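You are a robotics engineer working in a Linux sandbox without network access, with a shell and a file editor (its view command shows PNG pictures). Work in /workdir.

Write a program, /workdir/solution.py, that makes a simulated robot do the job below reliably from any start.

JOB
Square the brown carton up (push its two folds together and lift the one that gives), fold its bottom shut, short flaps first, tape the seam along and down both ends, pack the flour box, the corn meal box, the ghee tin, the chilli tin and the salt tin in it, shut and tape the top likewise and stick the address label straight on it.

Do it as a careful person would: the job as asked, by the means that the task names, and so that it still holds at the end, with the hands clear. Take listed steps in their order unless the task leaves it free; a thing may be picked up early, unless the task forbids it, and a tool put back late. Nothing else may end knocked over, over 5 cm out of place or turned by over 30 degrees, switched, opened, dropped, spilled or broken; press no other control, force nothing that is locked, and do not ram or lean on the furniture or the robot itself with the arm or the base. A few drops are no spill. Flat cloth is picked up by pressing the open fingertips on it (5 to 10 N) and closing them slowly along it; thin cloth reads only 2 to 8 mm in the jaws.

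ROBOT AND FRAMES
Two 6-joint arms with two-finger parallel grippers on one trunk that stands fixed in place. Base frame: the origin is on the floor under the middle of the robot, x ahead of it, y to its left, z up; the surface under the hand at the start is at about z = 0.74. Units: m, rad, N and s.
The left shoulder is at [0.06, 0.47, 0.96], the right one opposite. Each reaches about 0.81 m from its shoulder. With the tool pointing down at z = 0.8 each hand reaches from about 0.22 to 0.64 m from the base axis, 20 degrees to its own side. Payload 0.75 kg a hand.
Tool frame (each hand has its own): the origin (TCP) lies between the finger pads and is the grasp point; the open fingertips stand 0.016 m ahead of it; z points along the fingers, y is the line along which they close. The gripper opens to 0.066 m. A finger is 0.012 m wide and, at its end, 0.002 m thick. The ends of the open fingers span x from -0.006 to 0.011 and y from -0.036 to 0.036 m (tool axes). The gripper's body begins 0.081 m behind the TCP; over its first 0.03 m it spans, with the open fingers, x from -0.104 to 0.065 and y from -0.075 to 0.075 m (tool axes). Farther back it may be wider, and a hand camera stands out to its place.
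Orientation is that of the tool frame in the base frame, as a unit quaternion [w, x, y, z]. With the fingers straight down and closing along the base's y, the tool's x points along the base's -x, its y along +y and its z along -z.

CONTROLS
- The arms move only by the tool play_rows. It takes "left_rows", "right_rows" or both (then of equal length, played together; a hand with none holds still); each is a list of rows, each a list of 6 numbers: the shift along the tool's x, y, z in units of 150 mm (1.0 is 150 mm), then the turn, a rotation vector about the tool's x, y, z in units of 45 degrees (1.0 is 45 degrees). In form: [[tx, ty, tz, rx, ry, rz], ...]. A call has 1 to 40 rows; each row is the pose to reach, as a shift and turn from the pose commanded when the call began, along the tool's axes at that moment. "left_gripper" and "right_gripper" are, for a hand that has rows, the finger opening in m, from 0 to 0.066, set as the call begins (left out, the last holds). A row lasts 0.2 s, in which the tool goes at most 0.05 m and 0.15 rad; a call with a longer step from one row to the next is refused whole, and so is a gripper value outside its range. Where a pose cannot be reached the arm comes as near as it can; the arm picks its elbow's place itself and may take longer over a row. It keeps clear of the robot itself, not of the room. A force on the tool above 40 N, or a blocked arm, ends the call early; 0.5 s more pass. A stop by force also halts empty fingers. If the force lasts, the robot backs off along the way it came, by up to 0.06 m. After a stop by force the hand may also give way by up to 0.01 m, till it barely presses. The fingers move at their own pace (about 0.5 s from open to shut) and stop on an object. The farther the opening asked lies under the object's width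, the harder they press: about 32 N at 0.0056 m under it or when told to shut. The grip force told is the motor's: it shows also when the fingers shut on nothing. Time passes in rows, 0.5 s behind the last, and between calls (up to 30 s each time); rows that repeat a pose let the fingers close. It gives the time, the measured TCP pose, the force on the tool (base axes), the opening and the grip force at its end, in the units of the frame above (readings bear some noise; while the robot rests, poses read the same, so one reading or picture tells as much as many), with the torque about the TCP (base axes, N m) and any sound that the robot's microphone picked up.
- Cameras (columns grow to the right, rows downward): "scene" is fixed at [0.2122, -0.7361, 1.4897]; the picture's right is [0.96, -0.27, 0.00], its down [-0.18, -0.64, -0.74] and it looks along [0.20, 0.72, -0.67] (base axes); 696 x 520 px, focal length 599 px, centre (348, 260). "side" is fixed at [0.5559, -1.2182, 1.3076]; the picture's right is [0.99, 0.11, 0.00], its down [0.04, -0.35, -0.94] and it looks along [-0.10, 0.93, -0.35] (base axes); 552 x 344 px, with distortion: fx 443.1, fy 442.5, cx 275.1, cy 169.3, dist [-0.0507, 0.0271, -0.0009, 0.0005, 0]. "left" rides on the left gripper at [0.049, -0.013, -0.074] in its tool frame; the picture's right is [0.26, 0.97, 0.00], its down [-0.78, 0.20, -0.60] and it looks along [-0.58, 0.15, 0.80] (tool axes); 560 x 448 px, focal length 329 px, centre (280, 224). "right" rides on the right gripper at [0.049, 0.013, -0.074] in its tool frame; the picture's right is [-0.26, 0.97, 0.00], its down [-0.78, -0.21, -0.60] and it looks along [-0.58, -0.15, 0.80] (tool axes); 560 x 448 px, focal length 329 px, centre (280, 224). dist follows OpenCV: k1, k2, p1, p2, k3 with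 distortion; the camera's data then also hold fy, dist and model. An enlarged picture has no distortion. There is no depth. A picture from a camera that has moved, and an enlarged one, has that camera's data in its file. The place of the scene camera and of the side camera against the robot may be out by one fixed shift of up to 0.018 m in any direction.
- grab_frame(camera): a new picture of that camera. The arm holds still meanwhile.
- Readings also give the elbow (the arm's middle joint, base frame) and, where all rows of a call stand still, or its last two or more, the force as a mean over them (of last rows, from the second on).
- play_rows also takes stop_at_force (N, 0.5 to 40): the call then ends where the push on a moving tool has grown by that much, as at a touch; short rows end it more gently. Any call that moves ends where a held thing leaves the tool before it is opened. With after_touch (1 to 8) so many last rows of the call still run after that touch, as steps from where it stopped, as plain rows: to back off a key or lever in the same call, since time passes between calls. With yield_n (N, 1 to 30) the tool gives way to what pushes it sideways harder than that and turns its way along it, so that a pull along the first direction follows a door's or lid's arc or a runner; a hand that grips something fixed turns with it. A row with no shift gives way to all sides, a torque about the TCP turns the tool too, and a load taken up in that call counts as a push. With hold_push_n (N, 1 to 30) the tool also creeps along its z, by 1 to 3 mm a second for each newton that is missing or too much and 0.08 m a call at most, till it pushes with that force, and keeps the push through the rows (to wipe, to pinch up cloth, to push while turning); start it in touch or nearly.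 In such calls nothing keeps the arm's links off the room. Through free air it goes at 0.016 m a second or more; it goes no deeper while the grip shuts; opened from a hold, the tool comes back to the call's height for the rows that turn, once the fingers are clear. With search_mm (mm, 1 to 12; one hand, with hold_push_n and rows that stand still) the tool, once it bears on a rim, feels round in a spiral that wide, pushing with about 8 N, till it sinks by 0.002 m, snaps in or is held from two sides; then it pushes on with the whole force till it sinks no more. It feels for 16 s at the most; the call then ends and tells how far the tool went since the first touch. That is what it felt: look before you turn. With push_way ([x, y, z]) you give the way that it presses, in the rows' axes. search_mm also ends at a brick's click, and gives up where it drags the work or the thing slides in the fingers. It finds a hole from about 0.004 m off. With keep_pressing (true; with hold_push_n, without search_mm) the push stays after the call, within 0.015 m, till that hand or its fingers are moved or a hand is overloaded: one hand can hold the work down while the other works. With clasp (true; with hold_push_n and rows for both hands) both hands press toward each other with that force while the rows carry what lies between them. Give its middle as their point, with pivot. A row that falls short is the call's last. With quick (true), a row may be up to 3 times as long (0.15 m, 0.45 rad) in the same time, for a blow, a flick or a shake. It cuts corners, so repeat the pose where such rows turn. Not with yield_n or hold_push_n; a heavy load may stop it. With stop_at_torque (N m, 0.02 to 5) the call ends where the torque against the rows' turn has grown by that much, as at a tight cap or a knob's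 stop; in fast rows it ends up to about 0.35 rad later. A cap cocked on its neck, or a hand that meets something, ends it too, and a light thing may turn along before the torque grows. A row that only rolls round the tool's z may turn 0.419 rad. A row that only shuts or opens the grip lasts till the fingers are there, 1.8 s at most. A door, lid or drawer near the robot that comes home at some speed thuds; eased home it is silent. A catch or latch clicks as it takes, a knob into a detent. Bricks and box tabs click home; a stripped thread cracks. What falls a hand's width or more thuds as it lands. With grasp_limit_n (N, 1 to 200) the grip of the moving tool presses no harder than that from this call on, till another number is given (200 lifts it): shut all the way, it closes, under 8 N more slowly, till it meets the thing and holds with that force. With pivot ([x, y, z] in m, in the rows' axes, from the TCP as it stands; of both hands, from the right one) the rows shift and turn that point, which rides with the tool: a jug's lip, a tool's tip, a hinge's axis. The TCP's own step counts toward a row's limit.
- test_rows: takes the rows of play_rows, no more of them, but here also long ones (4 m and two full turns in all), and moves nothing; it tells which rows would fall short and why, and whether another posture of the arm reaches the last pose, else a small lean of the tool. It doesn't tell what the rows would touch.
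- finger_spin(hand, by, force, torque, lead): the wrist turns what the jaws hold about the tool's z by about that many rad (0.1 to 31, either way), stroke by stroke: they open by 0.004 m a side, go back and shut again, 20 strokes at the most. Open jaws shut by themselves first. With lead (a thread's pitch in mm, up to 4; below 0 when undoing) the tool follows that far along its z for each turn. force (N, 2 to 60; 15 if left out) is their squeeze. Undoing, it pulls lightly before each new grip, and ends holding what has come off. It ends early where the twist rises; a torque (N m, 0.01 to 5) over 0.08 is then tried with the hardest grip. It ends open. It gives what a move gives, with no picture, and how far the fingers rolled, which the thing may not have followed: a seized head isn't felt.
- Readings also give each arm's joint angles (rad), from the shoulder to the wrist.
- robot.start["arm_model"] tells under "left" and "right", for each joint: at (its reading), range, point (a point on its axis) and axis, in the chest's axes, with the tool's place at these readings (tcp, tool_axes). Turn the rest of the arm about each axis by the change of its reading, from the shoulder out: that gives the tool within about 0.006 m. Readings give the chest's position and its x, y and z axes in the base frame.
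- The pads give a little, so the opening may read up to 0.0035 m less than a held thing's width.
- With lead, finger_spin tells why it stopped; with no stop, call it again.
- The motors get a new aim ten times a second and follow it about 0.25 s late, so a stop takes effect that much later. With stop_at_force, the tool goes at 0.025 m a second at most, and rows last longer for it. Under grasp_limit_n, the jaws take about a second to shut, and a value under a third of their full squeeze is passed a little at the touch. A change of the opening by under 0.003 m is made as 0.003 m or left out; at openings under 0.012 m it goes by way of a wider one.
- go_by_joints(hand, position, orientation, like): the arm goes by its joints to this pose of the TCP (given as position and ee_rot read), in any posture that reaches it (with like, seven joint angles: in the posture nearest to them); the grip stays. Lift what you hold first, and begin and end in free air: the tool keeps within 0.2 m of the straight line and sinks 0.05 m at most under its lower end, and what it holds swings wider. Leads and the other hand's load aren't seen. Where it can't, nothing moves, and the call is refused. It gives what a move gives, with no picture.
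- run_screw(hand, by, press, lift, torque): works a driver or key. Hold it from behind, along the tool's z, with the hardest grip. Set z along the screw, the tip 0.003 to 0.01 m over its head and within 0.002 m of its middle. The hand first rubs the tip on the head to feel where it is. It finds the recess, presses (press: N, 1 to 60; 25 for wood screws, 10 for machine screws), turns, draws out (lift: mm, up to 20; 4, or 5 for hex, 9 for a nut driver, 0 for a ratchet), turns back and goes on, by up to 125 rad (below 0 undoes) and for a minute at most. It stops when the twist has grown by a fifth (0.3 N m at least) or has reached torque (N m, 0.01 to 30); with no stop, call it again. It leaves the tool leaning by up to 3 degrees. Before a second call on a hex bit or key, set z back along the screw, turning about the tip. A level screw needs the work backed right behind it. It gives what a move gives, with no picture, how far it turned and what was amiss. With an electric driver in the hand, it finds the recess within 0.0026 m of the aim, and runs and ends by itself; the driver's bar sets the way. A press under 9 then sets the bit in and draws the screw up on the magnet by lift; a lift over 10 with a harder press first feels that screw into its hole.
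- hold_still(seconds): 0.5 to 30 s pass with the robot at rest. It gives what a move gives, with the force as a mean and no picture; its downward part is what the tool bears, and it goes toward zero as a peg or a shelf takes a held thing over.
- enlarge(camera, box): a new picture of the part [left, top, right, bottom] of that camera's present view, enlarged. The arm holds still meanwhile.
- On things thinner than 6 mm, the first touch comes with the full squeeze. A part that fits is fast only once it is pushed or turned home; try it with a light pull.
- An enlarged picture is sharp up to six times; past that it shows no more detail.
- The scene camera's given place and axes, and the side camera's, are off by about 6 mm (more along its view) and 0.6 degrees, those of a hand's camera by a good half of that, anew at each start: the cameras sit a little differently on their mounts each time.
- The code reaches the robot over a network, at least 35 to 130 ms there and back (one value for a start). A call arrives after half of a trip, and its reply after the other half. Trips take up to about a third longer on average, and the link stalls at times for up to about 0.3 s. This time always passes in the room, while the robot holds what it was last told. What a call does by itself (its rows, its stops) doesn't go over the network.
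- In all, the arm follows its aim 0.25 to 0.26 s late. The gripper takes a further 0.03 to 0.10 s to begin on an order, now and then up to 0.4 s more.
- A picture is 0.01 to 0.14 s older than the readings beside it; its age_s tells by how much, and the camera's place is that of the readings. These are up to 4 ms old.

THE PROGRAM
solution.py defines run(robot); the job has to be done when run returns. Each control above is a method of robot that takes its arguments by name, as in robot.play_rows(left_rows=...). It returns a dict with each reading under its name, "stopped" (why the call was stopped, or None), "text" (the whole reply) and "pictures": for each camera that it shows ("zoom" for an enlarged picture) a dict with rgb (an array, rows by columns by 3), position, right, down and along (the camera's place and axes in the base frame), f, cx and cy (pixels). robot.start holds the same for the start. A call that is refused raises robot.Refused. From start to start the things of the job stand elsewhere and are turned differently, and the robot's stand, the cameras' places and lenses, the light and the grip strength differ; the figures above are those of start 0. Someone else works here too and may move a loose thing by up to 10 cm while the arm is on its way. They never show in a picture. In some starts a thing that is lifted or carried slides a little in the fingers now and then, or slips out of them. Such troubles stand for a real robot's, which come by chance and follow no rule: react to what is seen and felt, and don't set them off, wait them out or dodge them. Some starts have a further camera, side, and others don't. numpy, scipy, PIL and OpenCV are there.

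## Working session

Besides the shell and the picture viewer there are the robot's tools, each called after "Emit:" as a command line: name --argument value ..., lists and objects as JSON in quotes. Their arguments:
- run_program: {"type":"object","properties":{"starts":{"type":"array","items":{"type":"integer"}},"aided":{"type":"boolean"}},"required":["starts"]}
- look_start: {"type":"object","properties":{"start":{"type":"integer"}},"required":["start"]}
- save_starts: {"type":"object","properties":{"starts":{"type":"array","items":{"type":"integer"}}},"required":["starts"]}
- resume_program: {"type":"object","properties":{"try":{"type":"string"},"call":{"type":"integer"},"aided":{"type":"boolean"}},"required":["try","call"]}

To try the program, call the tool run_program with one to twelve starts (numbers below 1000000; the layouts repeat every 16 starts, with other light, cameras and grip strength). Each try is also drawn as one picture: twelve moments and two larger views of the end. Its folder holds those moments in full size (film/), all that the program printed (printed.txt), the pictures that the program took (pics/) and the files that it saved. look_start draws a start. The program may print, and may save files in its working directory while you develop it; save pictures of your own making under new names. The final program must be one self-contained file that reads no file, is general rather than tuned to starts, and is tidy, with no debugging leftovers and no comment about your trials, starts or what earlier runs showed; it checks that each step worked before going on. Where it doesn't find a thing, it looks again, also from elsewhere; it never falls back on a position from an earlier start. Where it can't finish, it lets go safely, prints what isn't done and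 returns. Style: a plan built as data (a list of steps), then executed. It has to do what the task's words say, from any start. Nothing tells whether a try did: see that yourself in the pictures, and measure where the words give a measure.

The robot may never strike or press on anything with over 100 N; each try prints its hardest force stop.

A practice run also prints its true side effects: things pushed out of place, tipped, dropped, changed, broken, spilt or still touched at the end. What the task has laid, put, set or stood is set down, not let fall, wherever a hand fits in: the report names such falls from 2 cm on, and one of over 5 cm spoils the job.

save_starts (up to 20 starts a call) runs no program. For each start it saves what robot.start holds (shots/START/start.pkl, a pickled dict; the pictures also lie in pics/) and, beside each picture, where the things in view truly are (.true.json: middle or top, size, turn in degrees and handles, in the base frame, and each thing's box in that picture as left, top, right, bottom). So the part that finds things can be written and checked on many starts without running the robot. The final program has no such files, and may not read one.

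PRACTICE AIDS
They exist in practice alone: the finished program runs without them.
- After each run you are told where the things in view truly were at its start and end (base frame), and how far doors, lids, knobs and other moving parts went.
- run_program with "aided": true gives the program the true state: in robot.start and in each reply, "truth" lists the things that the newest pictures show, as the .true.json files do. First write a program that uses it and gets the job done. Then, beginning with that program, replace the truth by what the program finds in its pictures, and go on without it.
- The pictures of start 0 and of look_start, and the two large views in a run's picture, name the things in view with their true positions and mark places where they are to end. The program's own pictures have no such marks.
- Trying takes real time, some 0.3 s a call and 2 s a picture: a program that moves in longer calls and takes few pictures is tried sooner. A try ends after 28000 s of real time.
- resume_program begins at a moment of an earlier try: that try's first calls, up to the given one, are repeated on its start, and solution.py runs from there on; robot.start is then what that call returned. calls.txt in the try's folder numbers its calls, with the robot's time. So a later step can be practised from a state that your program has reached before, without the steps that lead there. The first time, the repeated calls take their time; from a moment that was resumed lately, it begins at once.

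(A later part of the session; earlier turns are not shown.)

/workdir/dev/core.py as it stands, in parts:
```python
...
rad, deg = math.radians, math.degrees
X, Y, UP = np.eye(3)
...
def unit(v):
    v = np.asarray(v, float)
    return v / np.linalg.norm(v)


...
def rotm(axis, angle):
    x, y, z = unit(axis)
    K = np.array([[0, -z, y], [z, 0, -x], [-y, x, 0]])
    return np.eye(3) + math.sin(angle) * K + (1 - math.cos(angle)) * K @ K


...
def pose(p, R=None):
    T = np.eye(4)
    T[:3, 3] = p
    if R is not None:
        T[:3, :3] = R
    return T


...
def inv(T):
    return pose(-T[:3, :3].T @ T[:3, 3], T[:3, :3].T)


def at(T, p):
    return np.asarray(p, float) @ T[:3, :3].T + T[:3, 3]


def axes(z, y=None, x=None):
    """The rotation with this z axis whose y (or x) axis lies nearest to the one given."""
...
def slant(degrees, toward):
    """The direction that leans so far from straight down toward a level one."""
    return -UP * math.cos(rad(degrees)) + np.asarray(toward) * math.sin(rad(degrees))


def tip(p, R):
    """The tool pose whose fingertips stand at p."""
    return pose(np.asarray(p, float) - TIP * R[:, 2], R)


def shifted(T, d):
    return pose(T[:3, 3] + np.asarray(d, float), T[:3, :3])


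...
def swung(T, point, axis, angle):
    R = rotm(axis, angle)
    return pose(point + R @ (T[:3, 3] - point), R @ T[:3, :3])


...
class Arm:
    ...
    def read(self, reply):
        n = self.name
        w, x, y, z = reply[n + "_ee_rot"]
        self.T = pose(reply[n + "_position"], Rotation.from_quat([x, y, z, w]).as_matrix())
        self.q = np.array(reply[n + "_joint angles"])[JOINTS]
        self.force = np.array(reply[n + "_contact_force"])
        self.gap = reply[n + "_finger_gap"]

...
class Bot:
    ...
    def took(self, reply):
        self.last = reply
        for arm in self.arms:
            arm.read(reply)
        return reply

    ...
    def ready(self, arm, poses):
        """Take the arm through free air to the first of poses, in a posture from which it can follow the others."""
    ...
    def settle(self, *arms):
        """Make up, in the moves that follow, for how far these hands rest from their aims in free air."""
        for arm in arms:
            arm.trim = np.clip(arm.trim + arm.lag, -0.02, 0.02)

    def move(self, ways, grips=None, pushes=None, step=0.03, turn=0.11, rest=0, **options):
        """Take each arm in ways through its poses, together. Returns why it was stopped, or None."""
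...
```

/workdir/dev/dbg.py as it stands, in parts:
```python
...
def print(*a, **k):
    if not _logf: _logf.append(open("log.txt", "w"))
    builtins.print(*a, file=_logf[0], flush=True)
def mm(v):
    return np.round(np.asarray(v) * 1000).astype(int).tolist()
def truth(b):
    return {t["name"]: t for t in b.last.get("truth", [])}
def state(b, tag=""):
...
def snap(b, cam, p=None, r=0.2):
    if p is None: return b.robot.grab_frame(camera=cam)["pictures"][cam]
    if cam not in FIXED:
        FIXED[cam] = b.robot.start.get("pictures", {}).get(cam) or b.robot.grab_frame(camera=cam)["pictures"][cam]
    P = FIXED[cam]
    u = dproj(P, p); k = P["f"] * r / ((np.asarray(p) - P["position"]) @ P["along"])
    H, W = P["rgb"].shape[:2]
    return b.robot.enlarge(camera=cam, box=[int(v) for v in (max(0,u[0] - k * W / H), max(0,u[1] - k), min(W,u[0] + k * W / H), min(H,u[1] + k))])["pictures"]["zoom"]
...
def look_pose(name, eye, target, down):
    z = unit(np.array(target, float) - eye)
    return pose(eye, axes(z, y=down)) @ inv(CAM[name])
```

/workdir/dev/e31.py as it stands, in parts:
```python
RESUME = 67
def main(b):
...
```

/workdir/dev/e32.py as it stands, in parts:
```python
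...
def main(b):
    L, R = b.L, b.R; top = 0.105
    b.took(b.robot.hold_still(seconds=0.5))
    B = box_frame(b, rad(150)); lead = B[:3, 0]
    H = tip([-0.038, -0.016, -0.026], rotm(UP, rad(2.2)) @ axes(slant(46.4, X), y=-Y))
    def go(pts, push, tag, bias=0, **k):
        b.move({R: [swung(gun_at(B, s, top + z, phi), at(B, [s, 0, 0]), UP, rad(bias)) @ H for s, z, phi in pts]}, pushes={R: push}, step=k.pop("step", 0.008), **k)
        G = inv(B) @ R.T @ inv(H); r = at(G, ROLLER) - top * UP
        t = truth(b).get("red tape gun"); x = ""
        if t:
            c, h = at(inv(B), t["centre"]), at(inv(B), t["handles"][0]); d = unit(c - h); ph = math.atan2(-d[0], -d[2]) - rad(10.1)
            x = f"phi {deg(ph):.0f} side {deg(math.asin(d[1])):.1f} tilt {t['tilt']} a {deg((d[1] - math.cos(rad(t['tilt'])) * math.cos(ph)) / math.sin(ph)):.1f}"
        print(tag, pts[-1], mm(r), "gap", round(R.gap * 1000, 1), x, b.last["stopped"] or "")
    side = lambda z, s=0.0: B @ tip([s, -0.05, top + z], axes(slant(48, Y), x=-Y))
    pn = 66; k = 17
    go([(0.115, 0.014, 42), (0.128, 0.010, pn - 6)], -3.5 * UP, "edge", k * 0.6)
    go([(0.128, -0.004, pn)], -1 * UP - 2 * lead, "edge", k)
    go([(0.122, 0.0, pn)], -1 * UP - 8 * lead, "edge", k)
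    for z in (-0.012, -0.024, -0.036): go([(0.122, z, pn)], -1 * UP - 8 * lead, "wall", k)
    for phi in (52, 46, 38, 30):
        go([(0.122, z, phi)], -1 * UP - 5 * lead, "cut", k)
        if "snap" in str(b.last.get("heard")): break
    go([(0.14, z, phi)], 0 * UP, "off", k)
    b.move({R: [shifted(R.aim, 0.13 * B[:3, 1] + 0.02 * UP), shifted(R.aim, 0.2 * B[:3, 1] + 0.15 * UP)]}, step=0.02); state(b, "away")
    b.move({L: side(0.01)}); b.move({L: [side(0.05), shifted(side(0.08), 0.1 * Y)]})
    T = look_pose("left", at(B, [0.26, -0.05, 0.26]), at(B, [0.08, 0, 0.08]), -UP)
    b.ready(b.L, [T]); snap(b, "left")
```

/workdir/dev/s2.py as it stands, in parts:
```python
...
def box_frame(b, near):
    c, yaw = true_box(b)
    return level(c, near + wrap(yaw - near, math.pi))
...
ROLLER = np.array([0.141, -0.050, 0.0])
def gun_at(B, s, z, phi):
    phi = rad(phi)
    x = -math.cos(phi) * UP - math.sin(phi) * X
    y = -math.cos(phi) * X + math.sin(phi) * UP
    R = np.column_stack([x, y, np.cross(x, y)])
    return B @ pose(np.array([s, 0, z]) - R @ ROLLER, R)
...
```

Emit:
resume_program --try "071_start8" --call 392 --aided true

```text
start 8: the program ran to its end; ended at 737 s after 15 calls; force stops 0; side effects: kit gun is still touched; kit chilli was dropped, not set down; chilli tin was let fall 7 cm into its place; picture: runs/073_start8/film.png
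truly, at the start (base frame, m): brown carton middle [0.438, 0.176, 0.742], turned -90.0 degrees; flour box middle [0.456, 0.448, 0.761], turned -35.0 degrees; brown carton inside top [0.394, 0.176, 0.818], turned -90.0 degrees; corn meal box middle [0.575, 0.519, 0.761], turned 24.0 degrees; ghee tin middle [0.298, 0.356, 0.761], turned -72.0 degrees; chilli tin middle [0.446, 0.635, 0.758], turned -171.0 degrees; salt tin middle [0.28, 0.47, 0.758], turned 159.0 degrees; address label middle [0.438, -0.37, 0.815], turned -64.0 degrees; brown carton back bottom flap middle [0.35, 0.026, 0.751], turned to 0.0 degrees (shut 90.0, open 0.0); brown carton right bottom flap middle [0.354, -0.004, 0.744], turned to -0.0 degrees (shut 90.0, open 0.0); brown carton front bottom flap middle [0.349, 0.176, 0.742], turned to 0.0 degrees (shut 90.0, open 0.0); brown carton back wall middle [0.439, 0.026, 0.751], turned to 178.0 degrees (shut 90.0, open 0.0); brown carton left bottom flap middle [0.353, 0.206, 0.748], turned to 0.0 degrees (shut 90.0, open 0.0); brown carton right wall middle [0.439, -0.004, 0.744], turned to 2.0 degrees (shut 90.0, open 0.0); brown carton left wall middle [0.438, 0.206, 0.748], turned to 2.0 degrees (shut 90.0, open 0.0); brown carton back top flap middle [0.527, 0.026, 0.751], turned to 0.0 degrees (shut 90.0, open 0.0)
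truly, at the end (base frame, m): brown carton middle [0.327, -0.059, 0.792], turned 153.0 degrees; chilli tin middle [0.447, 0.622, 0.758], turned -164.0 degrees; address label middle [0.438, -0.37, 0.815], turned -64.0 degrees; red tape gun middle [0.08, -0.101, 1.089], turned -13.0 degrees; brown carton right top flap middle [0.299, 0.043, 0.839], turned to 90.0 degrees (shut 90.0, open 0.0); brown carton right wall middle [0.265, 0.059, 0.792], turned to 87.8 degrees (shut 90.0, open 0.0); brown carton back top flap middle [0.375, 0.046, 0.843], turned to 90.3 degrees (shut 90.0, open 0.0); brown carton front top flap middle [0.345, -0.025, 0.843], turned to 90.2 degrees (shut 90.0, open 0.0); brown carton back wall middle [0.392, 0.08, 0.792], turned to 92.2 degrees (shut 90.0, open 0.0); brown carton left top flap middle [0.42, -0.022, 0.839], turned to 90.0 degrees (shut 90.0, open 0.0); brown carton front bottom flap middle [0.345, -0.025, 0.742], turned to 90.0 degrees (shut 90.0, open 0.0); brown carton left wall middle [0.455, -0.039, 0.792], turned to 87.8 degrees (shut 90.0, open 0.0)
truly, parts that move: brown carton back bottom flap turns from 90 (shut) to 0 (open) degrees: 0 at the start, 0 to 0 on the way, 0 at the end; brown carton right bottom flap turns from 90 (shut) to 0 (open) degrees: -0 at the start, -0 to -0 on the way, -0 at the end; brown carton front bottom flap turns from 90 (shut) to 0 (open) degrees: 0 at the start, 0 to 90 on the way, 90 at the end; brown carton back wall turns from 90 (shut) to 0 (open) degrees: 178 at the start, 92.2 to 178 on the way, 92.2 at the end; brown carton left bottom flap turns from 90 (shut) to 0 (open) degrees: 0 at the start, 0 to 0 on the way, 0 at the end; brown carton right wall turns from 90 (shut)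 to 0 (open) degrees: 2 at the start, 2 to 87.8 on the way, 87.8 at the end; brown carton left wall turns from 90 (shut) to 0 (open) degrees: 2 at the start, 2 to 87.8 on the way, 87.8 at the end; brown carton back top flap turns from 90 (shut) to 0 (open) degrees: 0 at the start, 0 to 90.3 on the way, 90.3 at the end
```

```bash
cd /workdir/dev; ./lg 140 | sed 's/  */ /g'; python3 mont.py l -c 2 -s 0.8 'pics/*_left.png'
```

```text
resumed at 710.2 710.2
edge (0.128, 0.01, 60) [133, 5, -4] gap 21.7 phi 57 side -6.9 tilt 92 a -6.9 
edge (0.128, -0.004, 66) [121, 2, -10] gap 22.0 phi 62 side -13.0 tilt 93 a -12.9 
 heard rip 718.1
edge (0.122, 0.0, 66) [107, 1, -4] gap 22.9 phi 57 side -5.0 tilt 99 a -0.2 
wall (0.122, -0.012, 66) [107, 2, -16] gap 22.9 phi 57 side -4.7 tilt 98 a -0.4 
wall (0.122, -0.024, 66) [107, 2, -24] gap 23.2 phi 58 side -5.3 tilt 99 a -0.5 
wall (0.122, -0.036, 66) [107, 1, -36] gap 23.2 phi 58 side -4.7 tilt 99 a 0.1 
cut (0.122, -0.036, 52) [102, -1, -38] gap 23.2 phi 45 side -3.6 tilt 95 a -0.0 
 heard snap 724.4
cut (0.122, -0.036, 46) [101, 0, -37] gap 23.2 phi 39 side -2.5 tilt 93 a -0.3 
off (0.14, -0.036, 46) [138, 0, -35] gap 22.0 phi 40 side -5.4 tilt 94 a -3.7 
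 away Bt=90 C[327, -59, 792] y153 t90 Ft=90 Lt=90 Rt=90
/workdir/runs/073_start8 1 (358, 448, 3)
```

View /tmp/m.png

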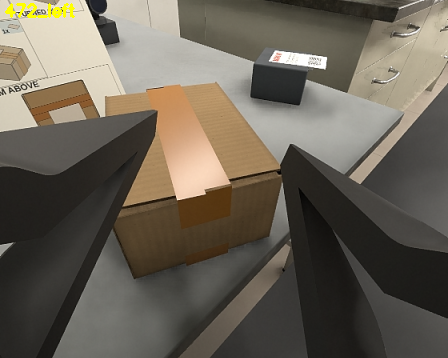

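```bash
cd /workdir/dev; sed -i 's/pn = 66; k = 17/pn = 62; k = 15/; s/8 \* lead/7 * lead/g; s/for z in (-0.012, -0.024, -0.036)/for z in (-0.012, -0.024, -0.036, -0.044, -0.052, -0.06, -0.068)/' e32.py; ./mk.sh core.py dbg.py s1.py s2.py s3.py s4.py s5.py e32.py
```

```text
(no output)
```

Emit:
resume_program --try "071_start8" --call 392 --aided true

```text
start 8: the program ran to its end; ended at 744 s after 21 calls; force stops 0; side effects: kit gun is still touched; kit chilli was dropped, not set down; chilli tin was let fall 7 cm into its place; picture: runs/074_start8/film.png
truly, at the start (base frame, m): brown carton middle [0.438, 0.176, 0.742], turned -90.0 degrees; flour box middle [0.456, 0.448, 0.761], turned -35.0 degrees; brown carton inside top [0.394, 0.176, 0.818], turned -90.0 degrees; corn meal box middle [0.575, 0.519, 0.761], turned 24.0 degrees; ghee tin middle [0.298, 0.356, 0.761], turned -72.0 degrees; chilli tin middle [0.446, 0.635, 0.758], turned -171.0 degrees; salt tin middle [0.28, 0.47, 0.758], turned 159.0 degrees; address label middle [0.438, -0.37, 0.815], turned -64.0 degrees; brown carton back bottom flap middle [0.35, 0.026, 0.751], turned to 0.0 degrees (shut 90.0, open 0.0); brown carton right bottom flap middle [0.354, -0.004, 0.744], turned to -0.0 degrees (shut 90.0, open 0.0); brown carton front bottom flap middle [0.349, 0.176, 0.742], turned to 0.0 degrees (shut 90.0, open 0.0); brown carton back wall middle [0.439, 0.026, 0.751], turned to 178.0 degrees (shut 90.0, open 0.0); brown carton left bottom flap middle [0.353, 0.206, 0.748], turned to 0.0 degrees (shut 90.0, open 0.0); brown carton right wall middle [0.439, -0.004, 0.744], turned to 2.0 degrees (shut 90.0, open 0.0); brown carton left wall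 middle [0.438, 0.206, 0.748], turned to 2.0 degrees (shut 90.0, open 0.0); brown carton back top flap middle [0.527, 0.026, 0.751], turned to 0.0 degrees (shut 90.0, open 0.0)
truly, at the end (base frame, m): brown carton middle [0.329, -0.061, 0.792], turned 153.0 degrees; chilli tin middle [0.447, 0.622, 0.758], turned -164.0 degrees; address label middle [0.438, -0.37, 0.815], turned -64.0 degrees; red tape gun middle [0.12, -0.104, 1.073], turned -15.0 degrees; brown carton right top flap middle [0.301, 0.041, 0.839], turned to 90.0 degrees (shut 90.0, open 0.0); brown carton right wall middle [0.266, 0.057, 0.792], turned to 87.8 degrees (shut 90.0, open 0.0); brown carton back top flap middle [0.376, 0.045, 0.843], turned to 90.3 degrees (shut 90.0, open 0.0); brown carton front top flap middle [0.347, -0.027, 0.843], turned to 90.2 degrees (shut 90.0, open 0.0); brown carton back wall middle [0.394, 0.079, 0.792], turned to 92.2 degrees (shut 90.0, open 0.0); brown carton left top flap middle [0.422, -0.023, 0.839], turned to 90.0 degrees (shut 90.0, open 0.0); brown carton front bottom flap middle [0.347, -0.027, 0.742], turned to 90.0 degrees (shut 90.0, open 0.0); brown carton left wall middle [0.457, -0.039, 0.792], turned to 87.8 degrees (shut 90.0, open 0.0)
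truly, parts that move: brown carton back bottom flap turns from 90 (shut) to 0 (open) degrees: 0 at the start, 0 to 0 on the way, 0 at the end; brown carton right bottom flap turns from 90 (shut) to 0 (open) degrees: -0 at the start, -0 to -0 on the way, -0 at the end; brown carton front bottom flap turns from 90 (shut) to 0 (open) degrees: 0 at the start, 0 to 90 on the way, 90 at the end; brown carton back wall turns from 90 (shut) to 0 (open) degrees: 178 at the start, 92.2 to 178 on the way, 92.2 at the end; brown carton left bottom flap turns from 90 (shut) to 0 (open) degrees: 0 at the start, 0 to 0 on the way, 0 at the end; brown carton right wall turns from 90 (shut) to 0 (open) degrees: 2 at the start, 2 to 87.8 on the way, 87.8 at the end; brown carton left wall turns from 90 (shut) to 0 (open) degrees: 2 at the start, 2 to 87.8 on the way, 87.8 at the end; brown carton back top flap turns from 90 (shut) to 0 (open) degrees: 0 at the start, 0 to 90.3 on the way, 90.3 at the end
```

```bash
cd /workdir/dev; ./lg 140 | sed 's/  */ /g'; python3 mont.py l -c 2 -s 0.8 'pics/*_left.png'
```

```text
resumed at 710.2 710.2
edge (0.128, 0.01, 56) [133, 4, -4] gap 21.7 phi 53 side -5.5 tilt 92 a -5.4 
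edge (0.128, -0.004, 62) [120, 0, -9] gap 22.0 phi 59 side -11.3 tilt 92 a -11.8 
 heard rip 717.6
edge (0.122, 0.0, 62) [107, 1, -4] gap 22.6 phi 54 side -4.7 tilt 97 a -0.8 
wall (0.122, -0.012, 62) [107, -1, -11] gap 22.6 phi 55 side -4.7 tilt 97 a -0.8 
wall (0.122, -0.024, 62) [107, 0, -24] gap 22.6 phi 54 side -4.5 tilt 97 a -0.4 
wall (0.122, -0.036, 62) [107, 0, -35] gap 22.6 phi 55 side -4.7 tilt 97 a -0.8 
wall (0.122, -0.044, 62) [107, -1, -44] gap 22.6 phi 54 side -4.7 tilt 97 a -0.8 
wall (0.122, -0.052, 62) [106, -4, -44] gap 22.9 phi 55 side -4.7 tilt 97 a -0.8 
wall (0.122, -0.06, 62) [107, -5, -45] gap 22.6 phi 56 side -5.0 tilt 97 a -1.3 
wall (0.122, -0.068, 62) [108, -9, -47] gap 22.6 phi 58 side -4.7 tilt 95 a -2.4 
cut (0.122, -0.068, 52) [105, -2, -67] gap 22.3 phi 47 side -2.2 tilt 91 a -2.1 
cut (0.122, -0.068, 46) [108, -2, -65] gap 22.3 phi 42 side -2.0 tilt 90 a -2.9 
cut (0.122, -0.068, 38) [114, -3, -62] gap 22.3 phi 34 side -1.4 tilt 89 a -3.9 
cut (0.122, -0.068, 30) [122, -5, -59] gap 22.3 phi 26 side -0.3 tilt 88 a -4.7 
off (0.14, -0.068, 30) [137, 0, -68] gap 22.3 phi 25 side 0.8 tilt 87 a -4.5 
 heard snap 735.8
 away Bt=90 C[329, -61, 792] y153 t90 Ft=90 Lt=90 Rt=90
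/workdir/runs/074_start8 1 (358, 448, 3)
```

View /tmp/m.png

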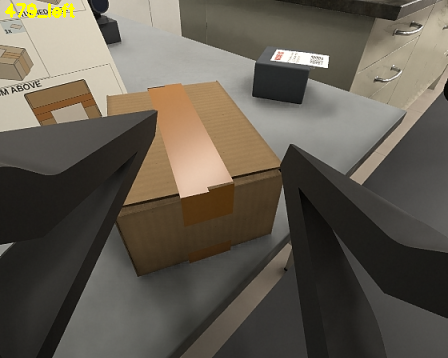

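```bash
cd /workdir/dev; cat > e33.py <<'E'
RESUME = 71
def true_gun(b, G):
    """true gun pose, G being a guess"""
    t = truth(b).get("red tape gun")
    if not t: return None
    c, h = np.array(t["centre"]), np.array(t["handles"][0]); d = unit(c - h)
    ct = math.cos(rad(t["tilt"]))
    best = min((abs(z[2] - ct) + 0.02 * np.linalg.norm(z - G[:3, 2]), tuple(z)) for z in (rotm(d, a) @ unit(G[:3, 2] - d * (d @ G[:3, 2])) for a in np.radians(np.arange(-20, 20, 0.25))))
    z = np.array(best[1]); x = rotm(z, -math.atan2(0.0167, 0.0937)) @ d
    return pose(c, axes(z, x=x))
def main(b):
    L, R = b.L, b.R; top = 0.105
    b.took(b.robot.hold_still(seconds=0.5))
    B = box_frame(b, rad(150)); lead = B[:3, 0]
    H = tip([-0.038, -0.016, -0.026], rotm(UP, rad(2.2)) @ axes(slant(46.4, X), y=-Y))
    def go(pts, push, tag, bias=0, **k):
        b.move({R: [swung(gun_at(B, s, top + z, phi), at(B, [s, 0, 0]), UP, rad(bias)) @ H for s, z, phi in pts]}, pushes={R: push}, step=k.pop("step", 0.008), **k)
        G = inv(B) @ R.T @ inv(H); r = at(G, ROLLER) - top * UP
        T = true_gun(b, R.T @ inv(H)); x = ""
        if T is not None:
            T = inv(B) @ T; x = f"true {mm(at(T, ROLLER) - top * UP)} axis {np.round(T[:3, 2], 2)} phi {deg(math.atan2(-T[0, 0], -T[2, 0])):.0f}"
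        print(tag, pts[-1], mm(r), "gap", round(R.gap * 1000, 1), x, b.last["stopped"] or "")
    side = lambda z, s=0.0: B @ tip([s, -0.05, top + z], axes(slant(48, Y), x=-Y))
    look = lambda: snap(b, "side", at(B, [0.12, 0, top - 0.03]), 0.06)
    pn = 58; k = 13
    go([(0.10, 0.016, 32)], -7 * UP, "top")
    go([(0.115, 0.014, 42), (0.128, 0.010, pn - 6)], -3.5 * UP, "edge", k * 0.6)
    go([(0.128, -0.004, pn)], -1 * UP - 2 * lead, "edge", k)
    go([(0.122, 0.0, pn)], -1 * UP - 7 * lead, "edge", k); look()
    for z in (-0.012, -0.024, -0.036): go([(0.122, z, pn)], -1 * UP - 7 * lead, "wall", k)
    look()
    go([(0.13, -0.036, pn)], 0 * UP, "off", k)
    go([(0.13, -0.04, pn)], 0 * UP, "off", k)
    go([(0.122, -0.04, pn)], -7 * lead, "again", k, rest=3); look()
    go([(0.122, -0.052, pn - 3)], -7 * lead, "again", k, rest=3)
    go([(0.14, -0.04, pn)], 0 * UP, "off", k)
    b.move({R: [shifted(R.aim, 0.13 * B[:3, 1] + 0.02 * UP), shifted(R.aim, 0.2 * B[:3, 1] + 0.15 * UP)]}, step=0.02); state(b, "away")
    b.move({L: side(0.01)}); b.move({L: [side(0.05), shifted(side(0.08), 0.1 * Y)]})
    T = look_pose("left", at(B, [0.26, -0.05, 0.26]), at(B, [0.08, 0, 0.08]), -UP)
    b.ready(b.L, [T]); snap(b, "left")
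E
./mk.sh core.py dbg.py s1.py s2.py s3.py s4.py s5.py e33.py
```

```text
(no output)
```

Emit:
resume_program --try "071_start8" --call 392 --aided true

```text
start 8: the program ran to its end; ended at 741 s after 22 calls; force stops 0; side effects: kit gun is still touched; kit chilli was dropped, not set down; chilli tin was let fall 7 cm into its place; picture: runs/075_start8/film.png
truly, at the start (base frame, m): brown carton middle [0.438, 0.176, 0.742], turned -90.0 degrees; flour box middle [0.456, 0.448, 0.761], turned -35.0 degrees; brown carton inside top [0.394, 0.176, 0.818], turned -90.0 degrees; corn meal box middle [0.575, 0.519, 0.761], turned 24.0 degrees; ghee tin middle [0.298, 0.356, 0.761], turned -72.0 degrees; chilli tin middle [0.446, 0.635, 0.758], turned -171.0 degrees; salt tin middle [0.28, 0.47, 0.758], turned 159.0 degrees; address label middle [0.438, -0.37, 0.815], turned -64.0 degrees; brown carton back bottom flap middle [0.35, 0.026, 0.751], turned to 0.0 degrees (shut 90.0, open 0.0); brown carton right bottom flap middle [0.354, -0.004, 0.744], turned to -0.0 degrees (shut 90.0, open 0.0); brown carton front bottom flap middle [0.349, 0.176, 0.742], turned to 0.0 degrees (shut 90.0, open 0.0); brown carton back wall middle [0.439, 0.026, 0.751], turned to 178.0 degrees (shut 90.0, open 0.0); brown carton left bottom flap middle [0.353, 0.206, 0.748], turned to 0.0 degrees (shut 90.0, open 0.0); brown carton right wall middle [0.439, -0.004, 0.744], turned to 2.0 degrees (shut 90.0, open 0.0); brown carton left wall middle [0.438, 0.206, 0.748], turned to 2.0 degrees (shut 90.0, open 0.0); brown carton back top flap middle [0.527, 0.026, 0.751], turned to 0.0 degrees (shut 90.0, open 0.0)
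truly, at the end (base frame, m): brown carton middle [0.327, -0.059, 0.792], turned 153.0 degrees; chilli tin middle [0.447, 0.622, 0.758], turned -164.0 degrees; address label middle [0.438, -0.37, 0.815], turned -64.0 degrees; red tape gun middle [0.055, -0.091, 1.067], turned -17.0 degrees; brown carton right top flap middle [0.299, 0.043, 0.839], turned to 90.0 degrees (shut 90.0, open 0.0); brown carton right wall middle [0.265, 0.059, 0.792], turned to 87.8 degrees (shut 90.0, open 0.0); brown carton back top flap middle [0.375, 0.046, 0.843], turned to 90.3 degrees (shut 90.0, open 0.0); brown carton front top flap middle [0.345, -0.025, 0.843], turned to 90.2 degrees (shut 90.0, open 0.0); brown carton back wall middle [0.393, 0.08, 0.792], turned to 92.2 degrees (shut 90.0, open 0.0); brown carton left top flap middle [0.42, -0.022, 0.839], turned to 90.0 degrees (shut 90.0, open 0.0); brown carton front bottom flap middle [0.345, -0.025, 0.742], turned to 90.0 degrees (shut 90.0, open 0.0); brown carton left wall middle [0.455, -0.039, 0.792], turned to 87.8 degrees (shut 90.0, open 0.0)
truly, parts that move: brown carton back bottom flap turns from 90 (shut) to 0 (open) degrees: 0 at the start, 0 to 0 on the way, 0 at the end; brown carton right bottom flap turns from 90 (shut) to 0 (open) degrees: -0 at the start, -0 to -0 on the way, -0 at the end; brown carton front bottom flap turns from 90 (shut) to 0 (open) degrees: 0 at the start, 0 to 90 on the way, 90 at the end; brown carton back wall turns from 90 (shut) to 0 (open) degrees: 178 at the start, 92.2 to 178 on the way, 92.2 at the end; brown carton left bottom flap turns from 90 (shut) to 0 (open) degrees: 0 at the start, 0 to 0 on the way, 0 at the end; brown carton right wall turns from 90 (shut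) to 0 (open) degrees: 2 at the start, 2 to 87.8 on the way, 87.8 at the end; brown carton left wall turns from 90 (shut) to 0 (open) degrees: 2 at the start, 2 to 87.8 on the way, 87.8 at the end; brown carton back top flap turns from 90 (shut) to 0 (open) degrees: 0 at the start, 0 to 90.3 on the way, 90.3 at the end
```

```bash
cd /workdir/dev; ./lg 140 | sed 's/  */ /g'; python3 mont.py l -c 4 -s 0.9 'pics/*_zoom.png' 'pics/*_left.png'
```

```text
resumed at 710.2 710.2
top (0.1, 0.016, 32) [96, 3, 13] gap 22.0 true [90, 6, 13] axis [0.04 1. 0.02] phi 34 
edge (0.128, 0.01, 52) [133, 6, -4] gap 21.7 true [135, 10, -10] axis [-0.07 1. -0.02] phi 48 
edge (0.128, -0.004, 58) [119, -1, -5] gap 22.0 true [122, 2, -14] axis [-0.16 0.99 -0.04] phi 55 
 heard rip 718.0
edge (0.122, 0.0, 58) [105, 0, -2] gap 22.9 true [120, 15, -23] axis [-0.01 1. -0.09] phi 51 
wall (0.122, -0.012, 58) [105, -1, -10] gap 22.9 true [120, 13, -31] axis [-0. 0.99 -0.11] phi 51 
wall (0.122, -0.024, 58) [105, -1, -21] gap 22.9 true [120, 13, -42] axis [-0. 0.99 -0.11] phi 51 
wall (0.122, -0.036, 58) [104, -1, -34] gap 22.9 true [121, 14, -56] axis [ 0.01 0.99 -0.11] phi 50 
off (0.13, -0.036, 58) [130, -2, -34] gap 22.0 true [141, 15, -52] axis [-0.02 0.99 -0.11] phi 52 
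off (0.13, -0.04, 58) [131, -3, -37] gap 22.0 true [143, 15, -55] axis [-0.02 0.99 -0.1 ] phi 51 
again (0.122, -0.04, 58) [107, -2, -36] gap 22.3 true [120, 15, -56] axis [-0. 0.99 -0.1 ] phi 52 
again (0.122, -0.052, 55) [106, -2, -48] gap 22.6 true [119, 14, -67] axis [-0. 1. -0.09] phi 50 
off (0.14, -0.04, 58) [140, -1, -38] gap 22.0 true [151, 17, -56] axis [-0.01 0.99 -0.1 ] phi 52 
 heard snap 733.1
 away Bt=90 C[327, -59, 792] y153 t90 Ft=90 Lt=90 Rt=90
/workdir/runs/075_start8 4 (403, 2016, 3)
```

View /tmp/m.png

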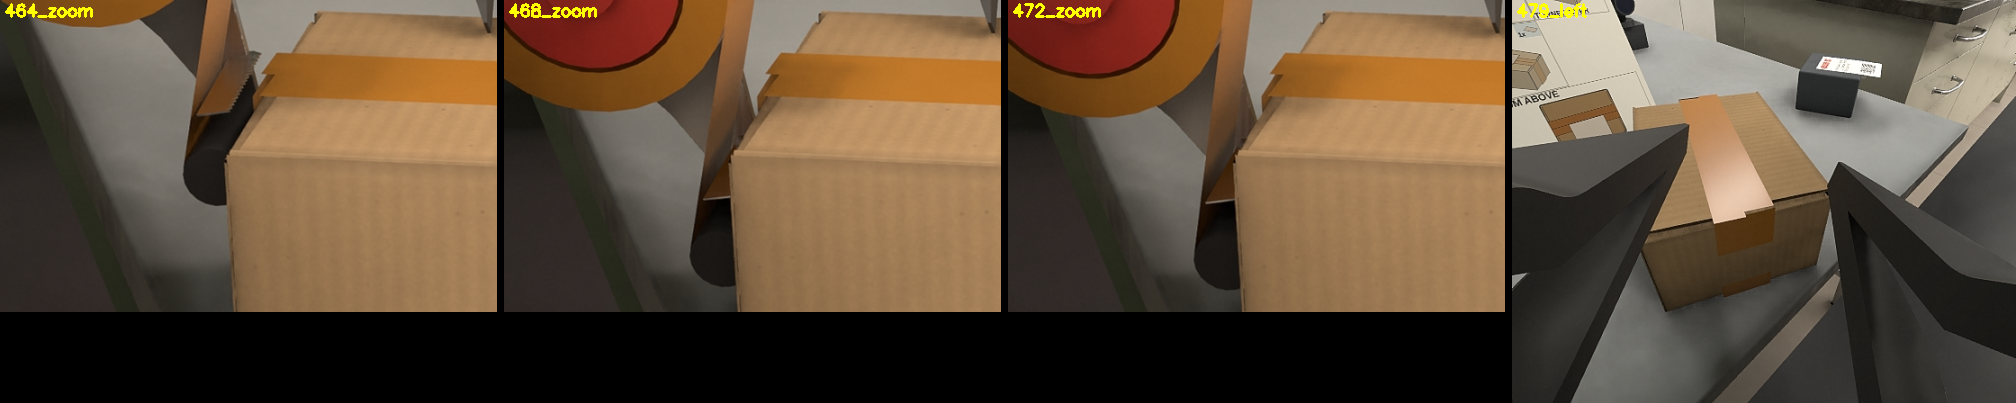

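```bash
cd /workdir/dev; python3 - <<'E'
s=open('e33.py').read()
s=s.replace("def go(pts, push, tag, bias=0, **k):","def go(pts, push, tag, bias=0, y=0, **k):").replace("[swung(gun_at(B, s, top + z, phi), at(B, [s, 0, 0]), UP, rad(bias)) @ H for","[shifted(swung(gun_at(B, s, top + z, phi), at(B, [s, 0, 0]), UP, rad(bias)), y * B[:3, 1]) @ H for")
head=s[:s.index("    pn = 58")]
tail=s[s.index("    b.move({R: [shifted(R.aim, 0.13"):]
open('e34.py','w').write(head+'''    pn = 58; k = 13
    go([(0.115, 0.014, 42), (0.128, 0.010, pn - 6)], -3.5 * UP, "edge", k * 0.6, -0.008)
    go([(0.128, -0.004, pn)], -1 * UP - 2 * lead, "edge", k, -0.010)
    go([(0.122, 0.0, pn)], -1 * UP - 7 * lead, "edge", k, -0.013)
    for z in (-0.012, -0.024, -0.036, -0.045): go([(0.122, z, pn)], -1 * UP - 7 * lead, "wall", k, -0.013)
    go([(0.14, -0.04, pn)], 0 * UP, "off", k)
'''+tail)
open('e35.py','w').write(head.replace("RESUME = 71","RESUME = 67")+'''    p = -4; y = 0.016
    press = lambda z, s=0.035: B @ tip([s, 0, top + z], axes(slant(20, -X), x=X))
    go([(-0.15, -0.02, p), (-0.14, -0.055, p)], 0 * UP, "beside", 0, y, step=0.02); b.settle(R)
    go([(-0.1216, -0.055, p)], 2 * lead, f"wall", 0, y)
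    go([(-0.1216, -0.055, p)], 7 * lead, f"wall", 0, y, rest=2)
    for z in (-0.04, -0.025, -0.01): go([(-0.1216, z, p)], 7 * lead + 1 * UP, "up", 0, y)
    go([(-0.122, -0.002, 2)], 5 * lead + 2 * UP, "edge", 0, y)
    go([(-0.125, 0.01, 8), (-0.118, 0.022, 15)], 1 * lead + 3 * UP, "edge", 0, y)
    go([(-0.105, 0.022, 16), (-0.095, 0.016, 16)], 1 * lead - 3 * UP, "top", 0, 0.012)
    go([(-0.045, 0.016, 12)], -7 * UP, "top", 0, 0.008)
    b.move({L: press(0.01)}, rest=1)
    b.move({L: [press(0.03, 0.06), press(0.07, 0.12), shifted(press(0.08, 0.12), -0.16 * B[:3, 1])]})
    b.ready(L, [shifted(side(0.05), -0.04 * B[:3, 1]), side(0)])
    b.move({L: side(0.025)}, grips={L: 0.05})
    b.move({L: side(0.004)}, pushes={L: -14 * UP}, step=0.01); state(b, "side")
    for s, y in ((-0.02, 0.008), (0.01, 0.012), (0.04, 0.016), (0.07, 0.022), (0.095, 0.028)): go([(s, 0.016, 20)], -7 * UP, "top", 0, y)
    go([(0.1, 0.04, 20)], 0 * UP, "off", 0, y)
'''+tail+'''    snap(b, "scene", at(B, [0, 0, top]), 0.12)
''')
E
./mk.sh core.py dbg.py s1.py s2.py s3.py s4.py s5.py e34.py
```

```text
(no output)
```

Emit:
resume_program --try "071_start8" --call 392 --aided true

```text
start 8: the program ran to its end; ended at 735 s after 14 calls; force stops 0; side effects: kit gun is still touched; kit chilli was dropped, not set down; chilli tin was let fall 7 cm into its place; picture: runs/076_start8/film.png
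truly, at the start (base frame, m): brown carton middle [0.438, 0.176, 0.742], turned -90.0 degrees; flour box middle [0.456, 0.448, 0.761], turned -35.0 degrees; brown carton inside top [0.394, 0.176, 0.818], turned -90.0 degrees; corn meal box middle [0.575, 0.519, 0.761], turned 24.0 degrees; ghee tin middle [0.298, 0.356, 0.761], turned -72.0 degrees; chilli tin middle [0.446, 0.635, 0.758], turned -171.0 degrees; salt tin middle [0.28, 0.47, 0.758], turned 159.0 degrees; address label middle [0.438, -0.37, 0.815], turned -64.0 degrees; brown carton back bottom flap middle [0.35, 0.026, 0.751], turned to 0.0 degrees (shut 90.0, open 0.0); brown carton right bottom flap middle [0.354, -0.004, 0.744], turned to -0.0 degrees (shut 90.0, open 0.0); brown carton front bottom flap middle [0.349, 0.176, 0.742], turned to 0.0 degrees (shut 90.0, open 0.0); brown carton back wall middle [0.439, 0.026, 0.751], turned to 178.0 degrees (shut 90.0, open 0.0); brown carton left bottom flap middle [0.353, 0.206, 0.748], turned to 0.0 degrees (shut 90.0, open 0.0); brown carton right wall middle [0.439, -0.004, 0.744], turned to 2.0 degrees (shut 90.0, open 0.0); brown carton left wall middle [0.438, 0.206, 0.748], turned to 2.0 degrees (shut 90.0, open 0.0); brown carton back top flap middle [0.527, 0.026, 0.751], turned to 0.0 degrees (shut 90.0, open 0.0)
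truly, at the end (base frame, m): brown carton middle [0.327, -0.059, 0.792], turned 153.0 degrees; chilli tin middle [0.447, 0.622, 0.758], turned -164.0 degrees; address label middle [0.438, -0.37, 0.815], turned -64.0 degrees; red tape gun middle [0.055, -0.09, 1.067], turned -17.0 degrees; brown carton right top flap middle [0.299, 0.043, 0.839], turned to 90.0 degrees (shut 90.0, open 0.0); brown carton right wall middle [0.265, 0.059, 0.792], turned to 87.8 degrees (shut 90.0, open 0.0); brown carton back top flap middle [0.375, 0.046, 0.843], turned to 90.3 degrees (shut 90.0, open 0.0); brown carton front top flap middle [0.345, -0.025, 0.843], turned to 90.2 degrees (shut 90.0, open 0.0); brown carton back wall middle [0.392, 0.08, 0.792], turned to 92.2 degrees (shut 90.0, open 0.0); brown carton left top flap middle [0.42, -0.022, 0.839], turned to 90.0 degrees (shut 90.0, open 0.0); brown carton front bottom flap middle [0.345, -0.025, 0.742], turned to 90.0 degrees (shut 90.0, open 0.0); brown carton left wall middle [0.455, -0.039, 0.792], turned to 87.8 degrees (shut 90.0, open 0.0)
truly, parts that move: brown carton back bottom flap turns from 90 (shut) to 0 (open) degrees: 0 at the start, 0 to 0 on the way, 0 at the end; brown carton right bottom flap turns from 90 (shut) to 0 (open) degrees: -0 at the start, -0 to -0 on the way, -0 at the end; brown carton front bottom flap turns from 90 (shut) to 0 (open) degrees: 0 at the start, 0 to 90 on the way, 90 at the end; brown carton back wall turns from 90 (shut) to 0 (open) degrees: 178 at the start, 92.2 to 178 on the way, 92.2 at the end; brown carton left bottom flap turns from 90 (shut) to 0 (open) degrees: 0 at the start, 0 to 0 on the way, 0 at the end; brown carton right wall turns from 90 (shut)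 to 0 (open) degrees: 2 at the start, 2 to 87.8 on the way, 87.8 at the end; brown carton left wall turns from 90 (shut) to 0 (open) degrees: 2 at the start, 2 to 87.8 on the way, 87.8 at the end; brown carton back top flap turns from 90 (shut) to 0 (open) degrees: 0 at the start, 0 to 90.3 on the way, 90.3 at the end
```

```bash
cd /workdir/dev; ./lg 140 | sed 's/  */ /g'; python3 mont.py l -o /tmp/a.png 'pics/*_left.png'; ./mk.sh core.py dbg.py s1.py s2.py s3.py s4.py s5.py e35.py
```

```text
resumed at 710.2 710.2
edge (0.128, 0.01, 52) [134, -4, -2] gap 21.7 true [134, 0, -8] axis [-0.07 1. -0.02] phi 49 
edge (0.128, -0.004, 58) [119, -11, -6] gap 22.0 true [123, -4, -16] axis [-0.14 0.99 -0.03] phi 55 
 heard rip 717.2
edge (0.122, 0.0, 58) [105, -13, -3] gap 22.9 true [122, 3, -25] axis [ 0.01 1. -0.09] phi 50 
wall (0.122, -0.012, 58) [104, -14, -10] gap 23.2 true [120, 5, -32] axis [ 0.01 1. -0.09] phi 51 
 heard rip 719.4
wall (0.122, -0.024, 58) [104, -14, -20] gap 23.2 true [121, 6, -44] axis [ 0.02 1. -0.09] phi 50 
 heard snap, rip 720.4
wall (0.122, -0.036, 58) [104, -13, -32] gap 23.2 true [123, 6, -57] axis [ 0.03 1. -0.09] phi 50 
 heard rip 721.5
wall (0.122, -0.045, 58) [104, -14, -42] gap 23.2 true [121, 7, -65] axis [ 0.03 1. -0.09] phi 50 
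off (0.14, -0.04, 58) [139, -1, -40] gap 22.3 true [151, 18, -59] axis [-0. 0.99 -0.1 ] phi 52 
 heard snap 726.9
 away Bt=90 C[327, -59, 792] y153 t90 Ft=90 Lt=90 Rt=90
/workdir/runs/076_start8 1 (448, 560, 3)
```

Emit:
resume_program --try "067_start8" --call 373 --aided true

```text
start 8: the program ran to its end; ended at 725 s after 29 calls; force stops 0; side effects: kit gun is still touched; kit chilli was dropped, not set down; chilli tin was let fall 7 cm into its place; picture: runs/077_start8/film.png
truly, at the start (base frame, m): brown carton middle [0.438, 0.176, 0.742], turned -90.0 degrees; flour box middle [0.456, 0.448, 0.761], turned -35.0 degrees; brown carton inside top [0.394, 0.176, 0.818], turned -90.0 degrees; corn meal box middle [0.575, 0.519, 0.761], turned 24.0 degrees; ghee tin middle [0.298, 0.356, 0.761], turned -72.0 degrees; chilli tin middle [0.446, 0.635, 0.758], turned -171.0 degrees; salt tin middle [0.28, 0.47, 0.758], turned 159.0 degrees; address label middle [0.438, -0.37, 0.815], turned -64.0 degrees; brown carton back bottom flap middle [0.35, 0.026, 0.751], turned to 0.0 degrees (shut 90.0, open 0.0); brown carton right bottom flap middle [0.354, -0.004, 0.744], turned to -0.0 degrees (shut 90.0, open 0.0); brown carton front bottom flap middle [0.349, 0.176, 0.742], turned to 0.0 degrees (shut 90.0, open 0.0); brown carton back wall middle [0.439, 0.026, 0.751], turned to 178.0 degrees (shut 90.0, open 0.0); brown carton left bottom flap middle [0.353, 0.206, 0.748], turned to 0.0 degrees (shut 90.0, open 0.0); brown carton right wall middle [0.439, -0.004, 0.744], turned to 2.0 degrees (shut 90.0, open 0.0); brown carton left wall middle [0.438, 0.206, 0.748], turned to 2.0 degrees (shut 90.0, open 0.0); brown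 carton back top flap middle [0.527, 0.026, 0.751], turned to 0.0 degrees (shut 90.0, open 0.0)
truly, at the end (base frame, m): brown carton middle [0.327, -0.059, 0.792], turned 153.0 degrees; ghee tin middle [0.391, -0.054, 0.768], turned -131.0 degrees; chilli tin middle [0.447, 0.622, 0.758], turned -164.0 degrees; address label middle [0.438, -0.37, 0.815], turned -64.0 degrees; red tape gun middle [0.166, -0.151, 1.188], turned -37.0 degrees; brown carton right top flap middle [0.299, 0.043, 0.84], turned to 88.4 degrees (shut 90.0, open 0.0); brown carton right wall middle [0.265, 0.059, 0.792], turned to 87.7 degrees (shut 90.0, open 0.0); brown carton back top flap middle [0.38, 0.057, 0.871], turned to 43.4 degrees (shut 90.0, open 0.0); brown carton front top flap middle [0.34, -0.034, 0.869], turned to 48.0 degrees (shut 90.0, open 0.0); brown carton back wall middle [0.392, 0.08, 0.792], turned to 92.3 degrees (shut 90.0, open 0.0); brown carton back bottom flap middle [0.375, 0.046, 0.742], turned to 90.0 degrees (shut 90.0, open 0.0); brown carton left top flap middle [0.42, -0.022, 0.84], turned to 88.5 degrees (shut 90.0, open 0.0); brown carton front bottom flap middle [0.344, -0.025, 0.742], turned to 90.0 degrees (shut 90.0, open 0.0); brown carton left wall middle [0.455, -0.038, 0.792], turned to 87.7 degrees (shut 90.0, open 0.0)
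truly, parts that move: brown carton back bottom flap turns from 90 (shut) to 0 (open) degrees: 0 at the start, 0 to 90 on the way, 90 at the end; brown carton right bottom flap turns from 90 (shut) to 0 (open) degrees: -0 at the start, -0 to -0 on the way, -0 at the end; brown carton front bottom flap turns from 90 (shut) to 0 (open) degrees: 0 at the start, 0 to 90 on the way, 90 at the end; brown carton back wall turns from 90 (shut) to 0 (open) degrees: 178 at the start, 92.3 to 178 on the way, 92.3 at the end; brown carton left bottom flap turns from 90 (shut) to 0 (open) degrees: 0 at the start, 0 to 89.7 on the way, 89.7 at the end; brown carton right wall turns from 90 (shut) to 0 (open) degrees: 2 at the start, 2 to 87.7 on the way, 87.7 at the end; brown carton left wall turns from 90 (shut) to 0 (open) degrees: 2 at the start, 2 to 87.7 on the way, 87.7 at the end; brown carton back top flap turns from 90 (shut) to 0 (open) degrees: 0 at the start, 0 to 90.3 on the way, 43.4 at the end
```

```bash
cd /workdir/dev; ./lg 140 | sed 's/  */ /g'; python3 mont.py l -o /tmp/b.png 'pics/*_left.png' 'pics/*_zoom.png'; python3 - <<'E'
import cv2, numpy as np
a=cv2.imread('/tmp/a.png'); b=cv2.imread('/tmp/b.png')
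H=max(a.shape[0],b.shape[0])
p=lambda i: np.pad(i,((0,H-i.shape[0]),(0,0),(0,0)))
cv2.imwrite('/tmp/m.png',np.hstack([p(a),p(b)]))
E
```

```text
resumed at 678.4 678.4
beside (-0.14, -0.055, -4) [-139, 17, -57] gap 21.7 true [-139, 19, -57] axis [-0.05 1. -0. ] phi -4 
wall (-0.1216, -0.055, -4) [-122, 16, -57] gap 22.0 true [-121, 15, -56] axis [-0.01 1. -0. ] phi -5 
wall (-0.1216, -0.055, -4) [-99, 13, -56] gap 23.2 true [-121, 10, -62] axis [0.02 1. 0. ] phi 0 
 heard rip, snap, rip 685.6
up (-0.1216, -0.04, -4) [-98, 10, -40] gap 23.2 true [-122, 12, -46] axis [-0.06 1. -0. ] phi 0 
up (-0.1216, -0.025, -4) [-98, 10, -24] gap 23.2 true [-120, 9, -30] axis [0.02 1. 0. ] phi 0 
 heard rip 687.6
up (-0.1216, -0.01, -4) [-98, 10, -8] gap 23.2 true [-121, 12, -14] axis [-0.06 1. -0. ] phi 1 
edge (-0.122, -0.002, 2) [-98, 8, 3] gap 22.9 true [-121, 11, -1] axis [-0.04 1. 0. ] phi 6 
edge (-0.118, 0.022, 15) [-112, 10, 23] gap 22.0 true [-116, 13, 22] axis [0.01 1. 0. ] phi 15 
top (-0.095, 0.016, 16) [-94, 11, 14] gap 22.0 true [-95, 15, 12] axis [0.04 1. 0.02] phi 16 
top (-0.045, 0.016, 12) [-59, 12, 13] gap 22.0 true [-65, 16, 12] axis [0.02 1. 0.03] phi 15 
 side Bt=90 C[327, -59, 792] y153 t90 Ft=90 Lt=90 Rt=90
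top (-0.02, 0.016, 20) [-17, 11, 14] gap 22.0 true [-20, 24, 14] axis [0.03 1. 0.07] phi 20 
 heard snap 707.2
top (0.01, 0.016, 20) [8, 15, 13] gap 22.0 true [5, 25, 13] axis [0.05 1. 0.05] phi 21 
top (0.04, 0.016, 20) [36, 21, 13] gap 22.0 true [34, 34, 13] axis [0.04 1. 0.07] phi 21 
top (0.07, 0.016, 20) [71, 26, 15] gap 22.0 true [69, 36, 15] axis [0.06 1. 0.05] phi 20 
top (0.095, 0.016, 20) [94, 30, 13] gap 22.0 true [93, 42, 13] axis [0.02 1. 0.07] phi 20 
off (0.1, 0.04, 20) [95, 28, 40] gap 21.7 true [96, 42, 40] axis [0.05 1. 0.07] phi 20 
 away Bt=90 C[327, -59, 792] y153 t90 Ft=48 Lt=90 Rt=90
/workdir/runs/077_start8 2 (520, 1392, 3)
```

View /tmp/m.png

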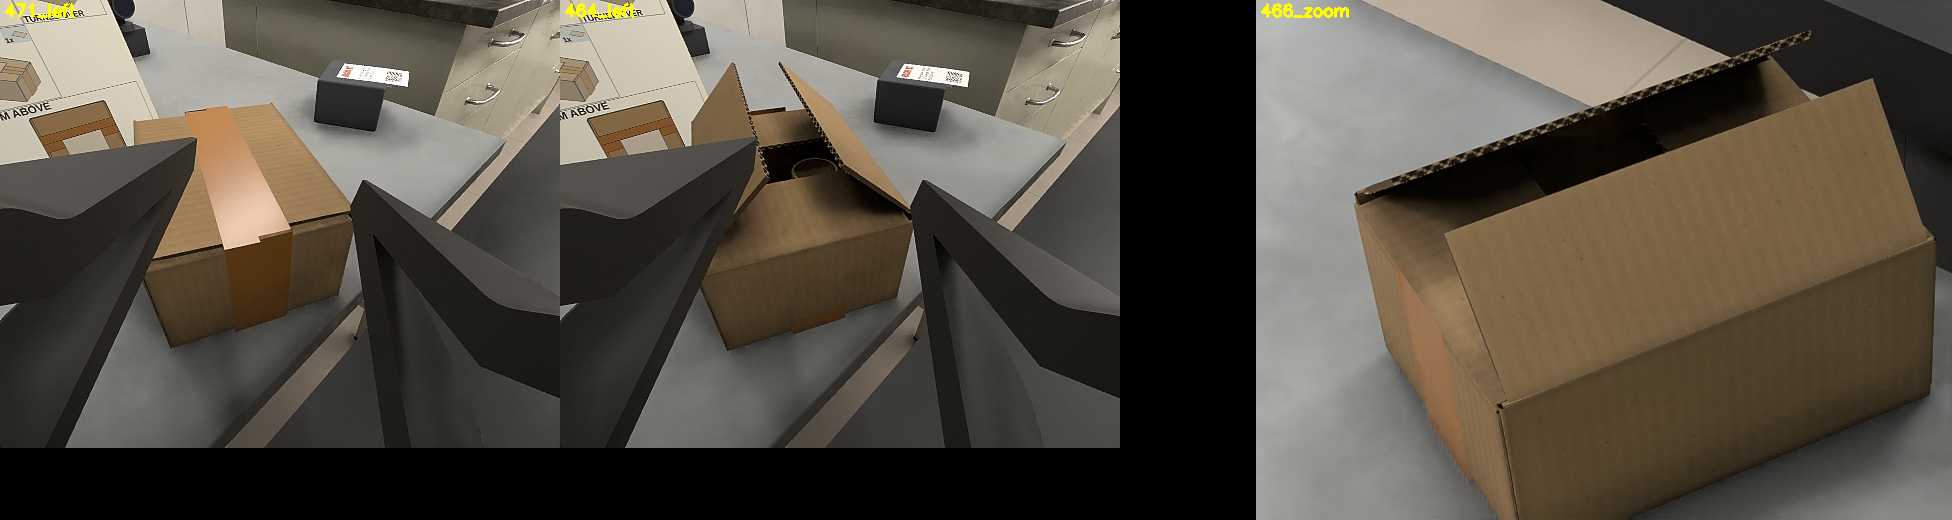

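```bash
cd /workdir/dev; tail -4 /workdir/runs/068_start8/calls.txt; cat > e36.py <<'E'
RESUME = 68
def main(b):
    L, R = b.L, b.R
    b.took(b.robot.hold_still(seconds=0.5))
    b.ready(L, [L.park])
    T = look_pose("right", np.array([0.47, -0.05, 1.05]), np.array([0.704, 0.05, 0.85]), -UP)
    b.ready(R, [T]); P = snap(b, "right")
    b.robot.enlarge(camera="right", box=[130, 40, 480, 320])
    T = look_pose("right", np.array([0.33, -0.3, 0.93]), np.array([0.41, -0.385, 0.81]), -UP)
    b.ready(R, [T]); P = snap(b, "right")
    snap(b, "side", [0.43, -0.37, 0.8], 0.07)
    print(truth(b).get("address label"), truth(b).get("label feeder"))
E
./mk.sh core.py dbg.py s1.py s2.py s3.py s4.py s5.py e36.py
```

```text
413 747.8 s play_rows
414 747.9 s grab_frame
415 748.0 s grab_frame
416 748.1 s enlarge
```

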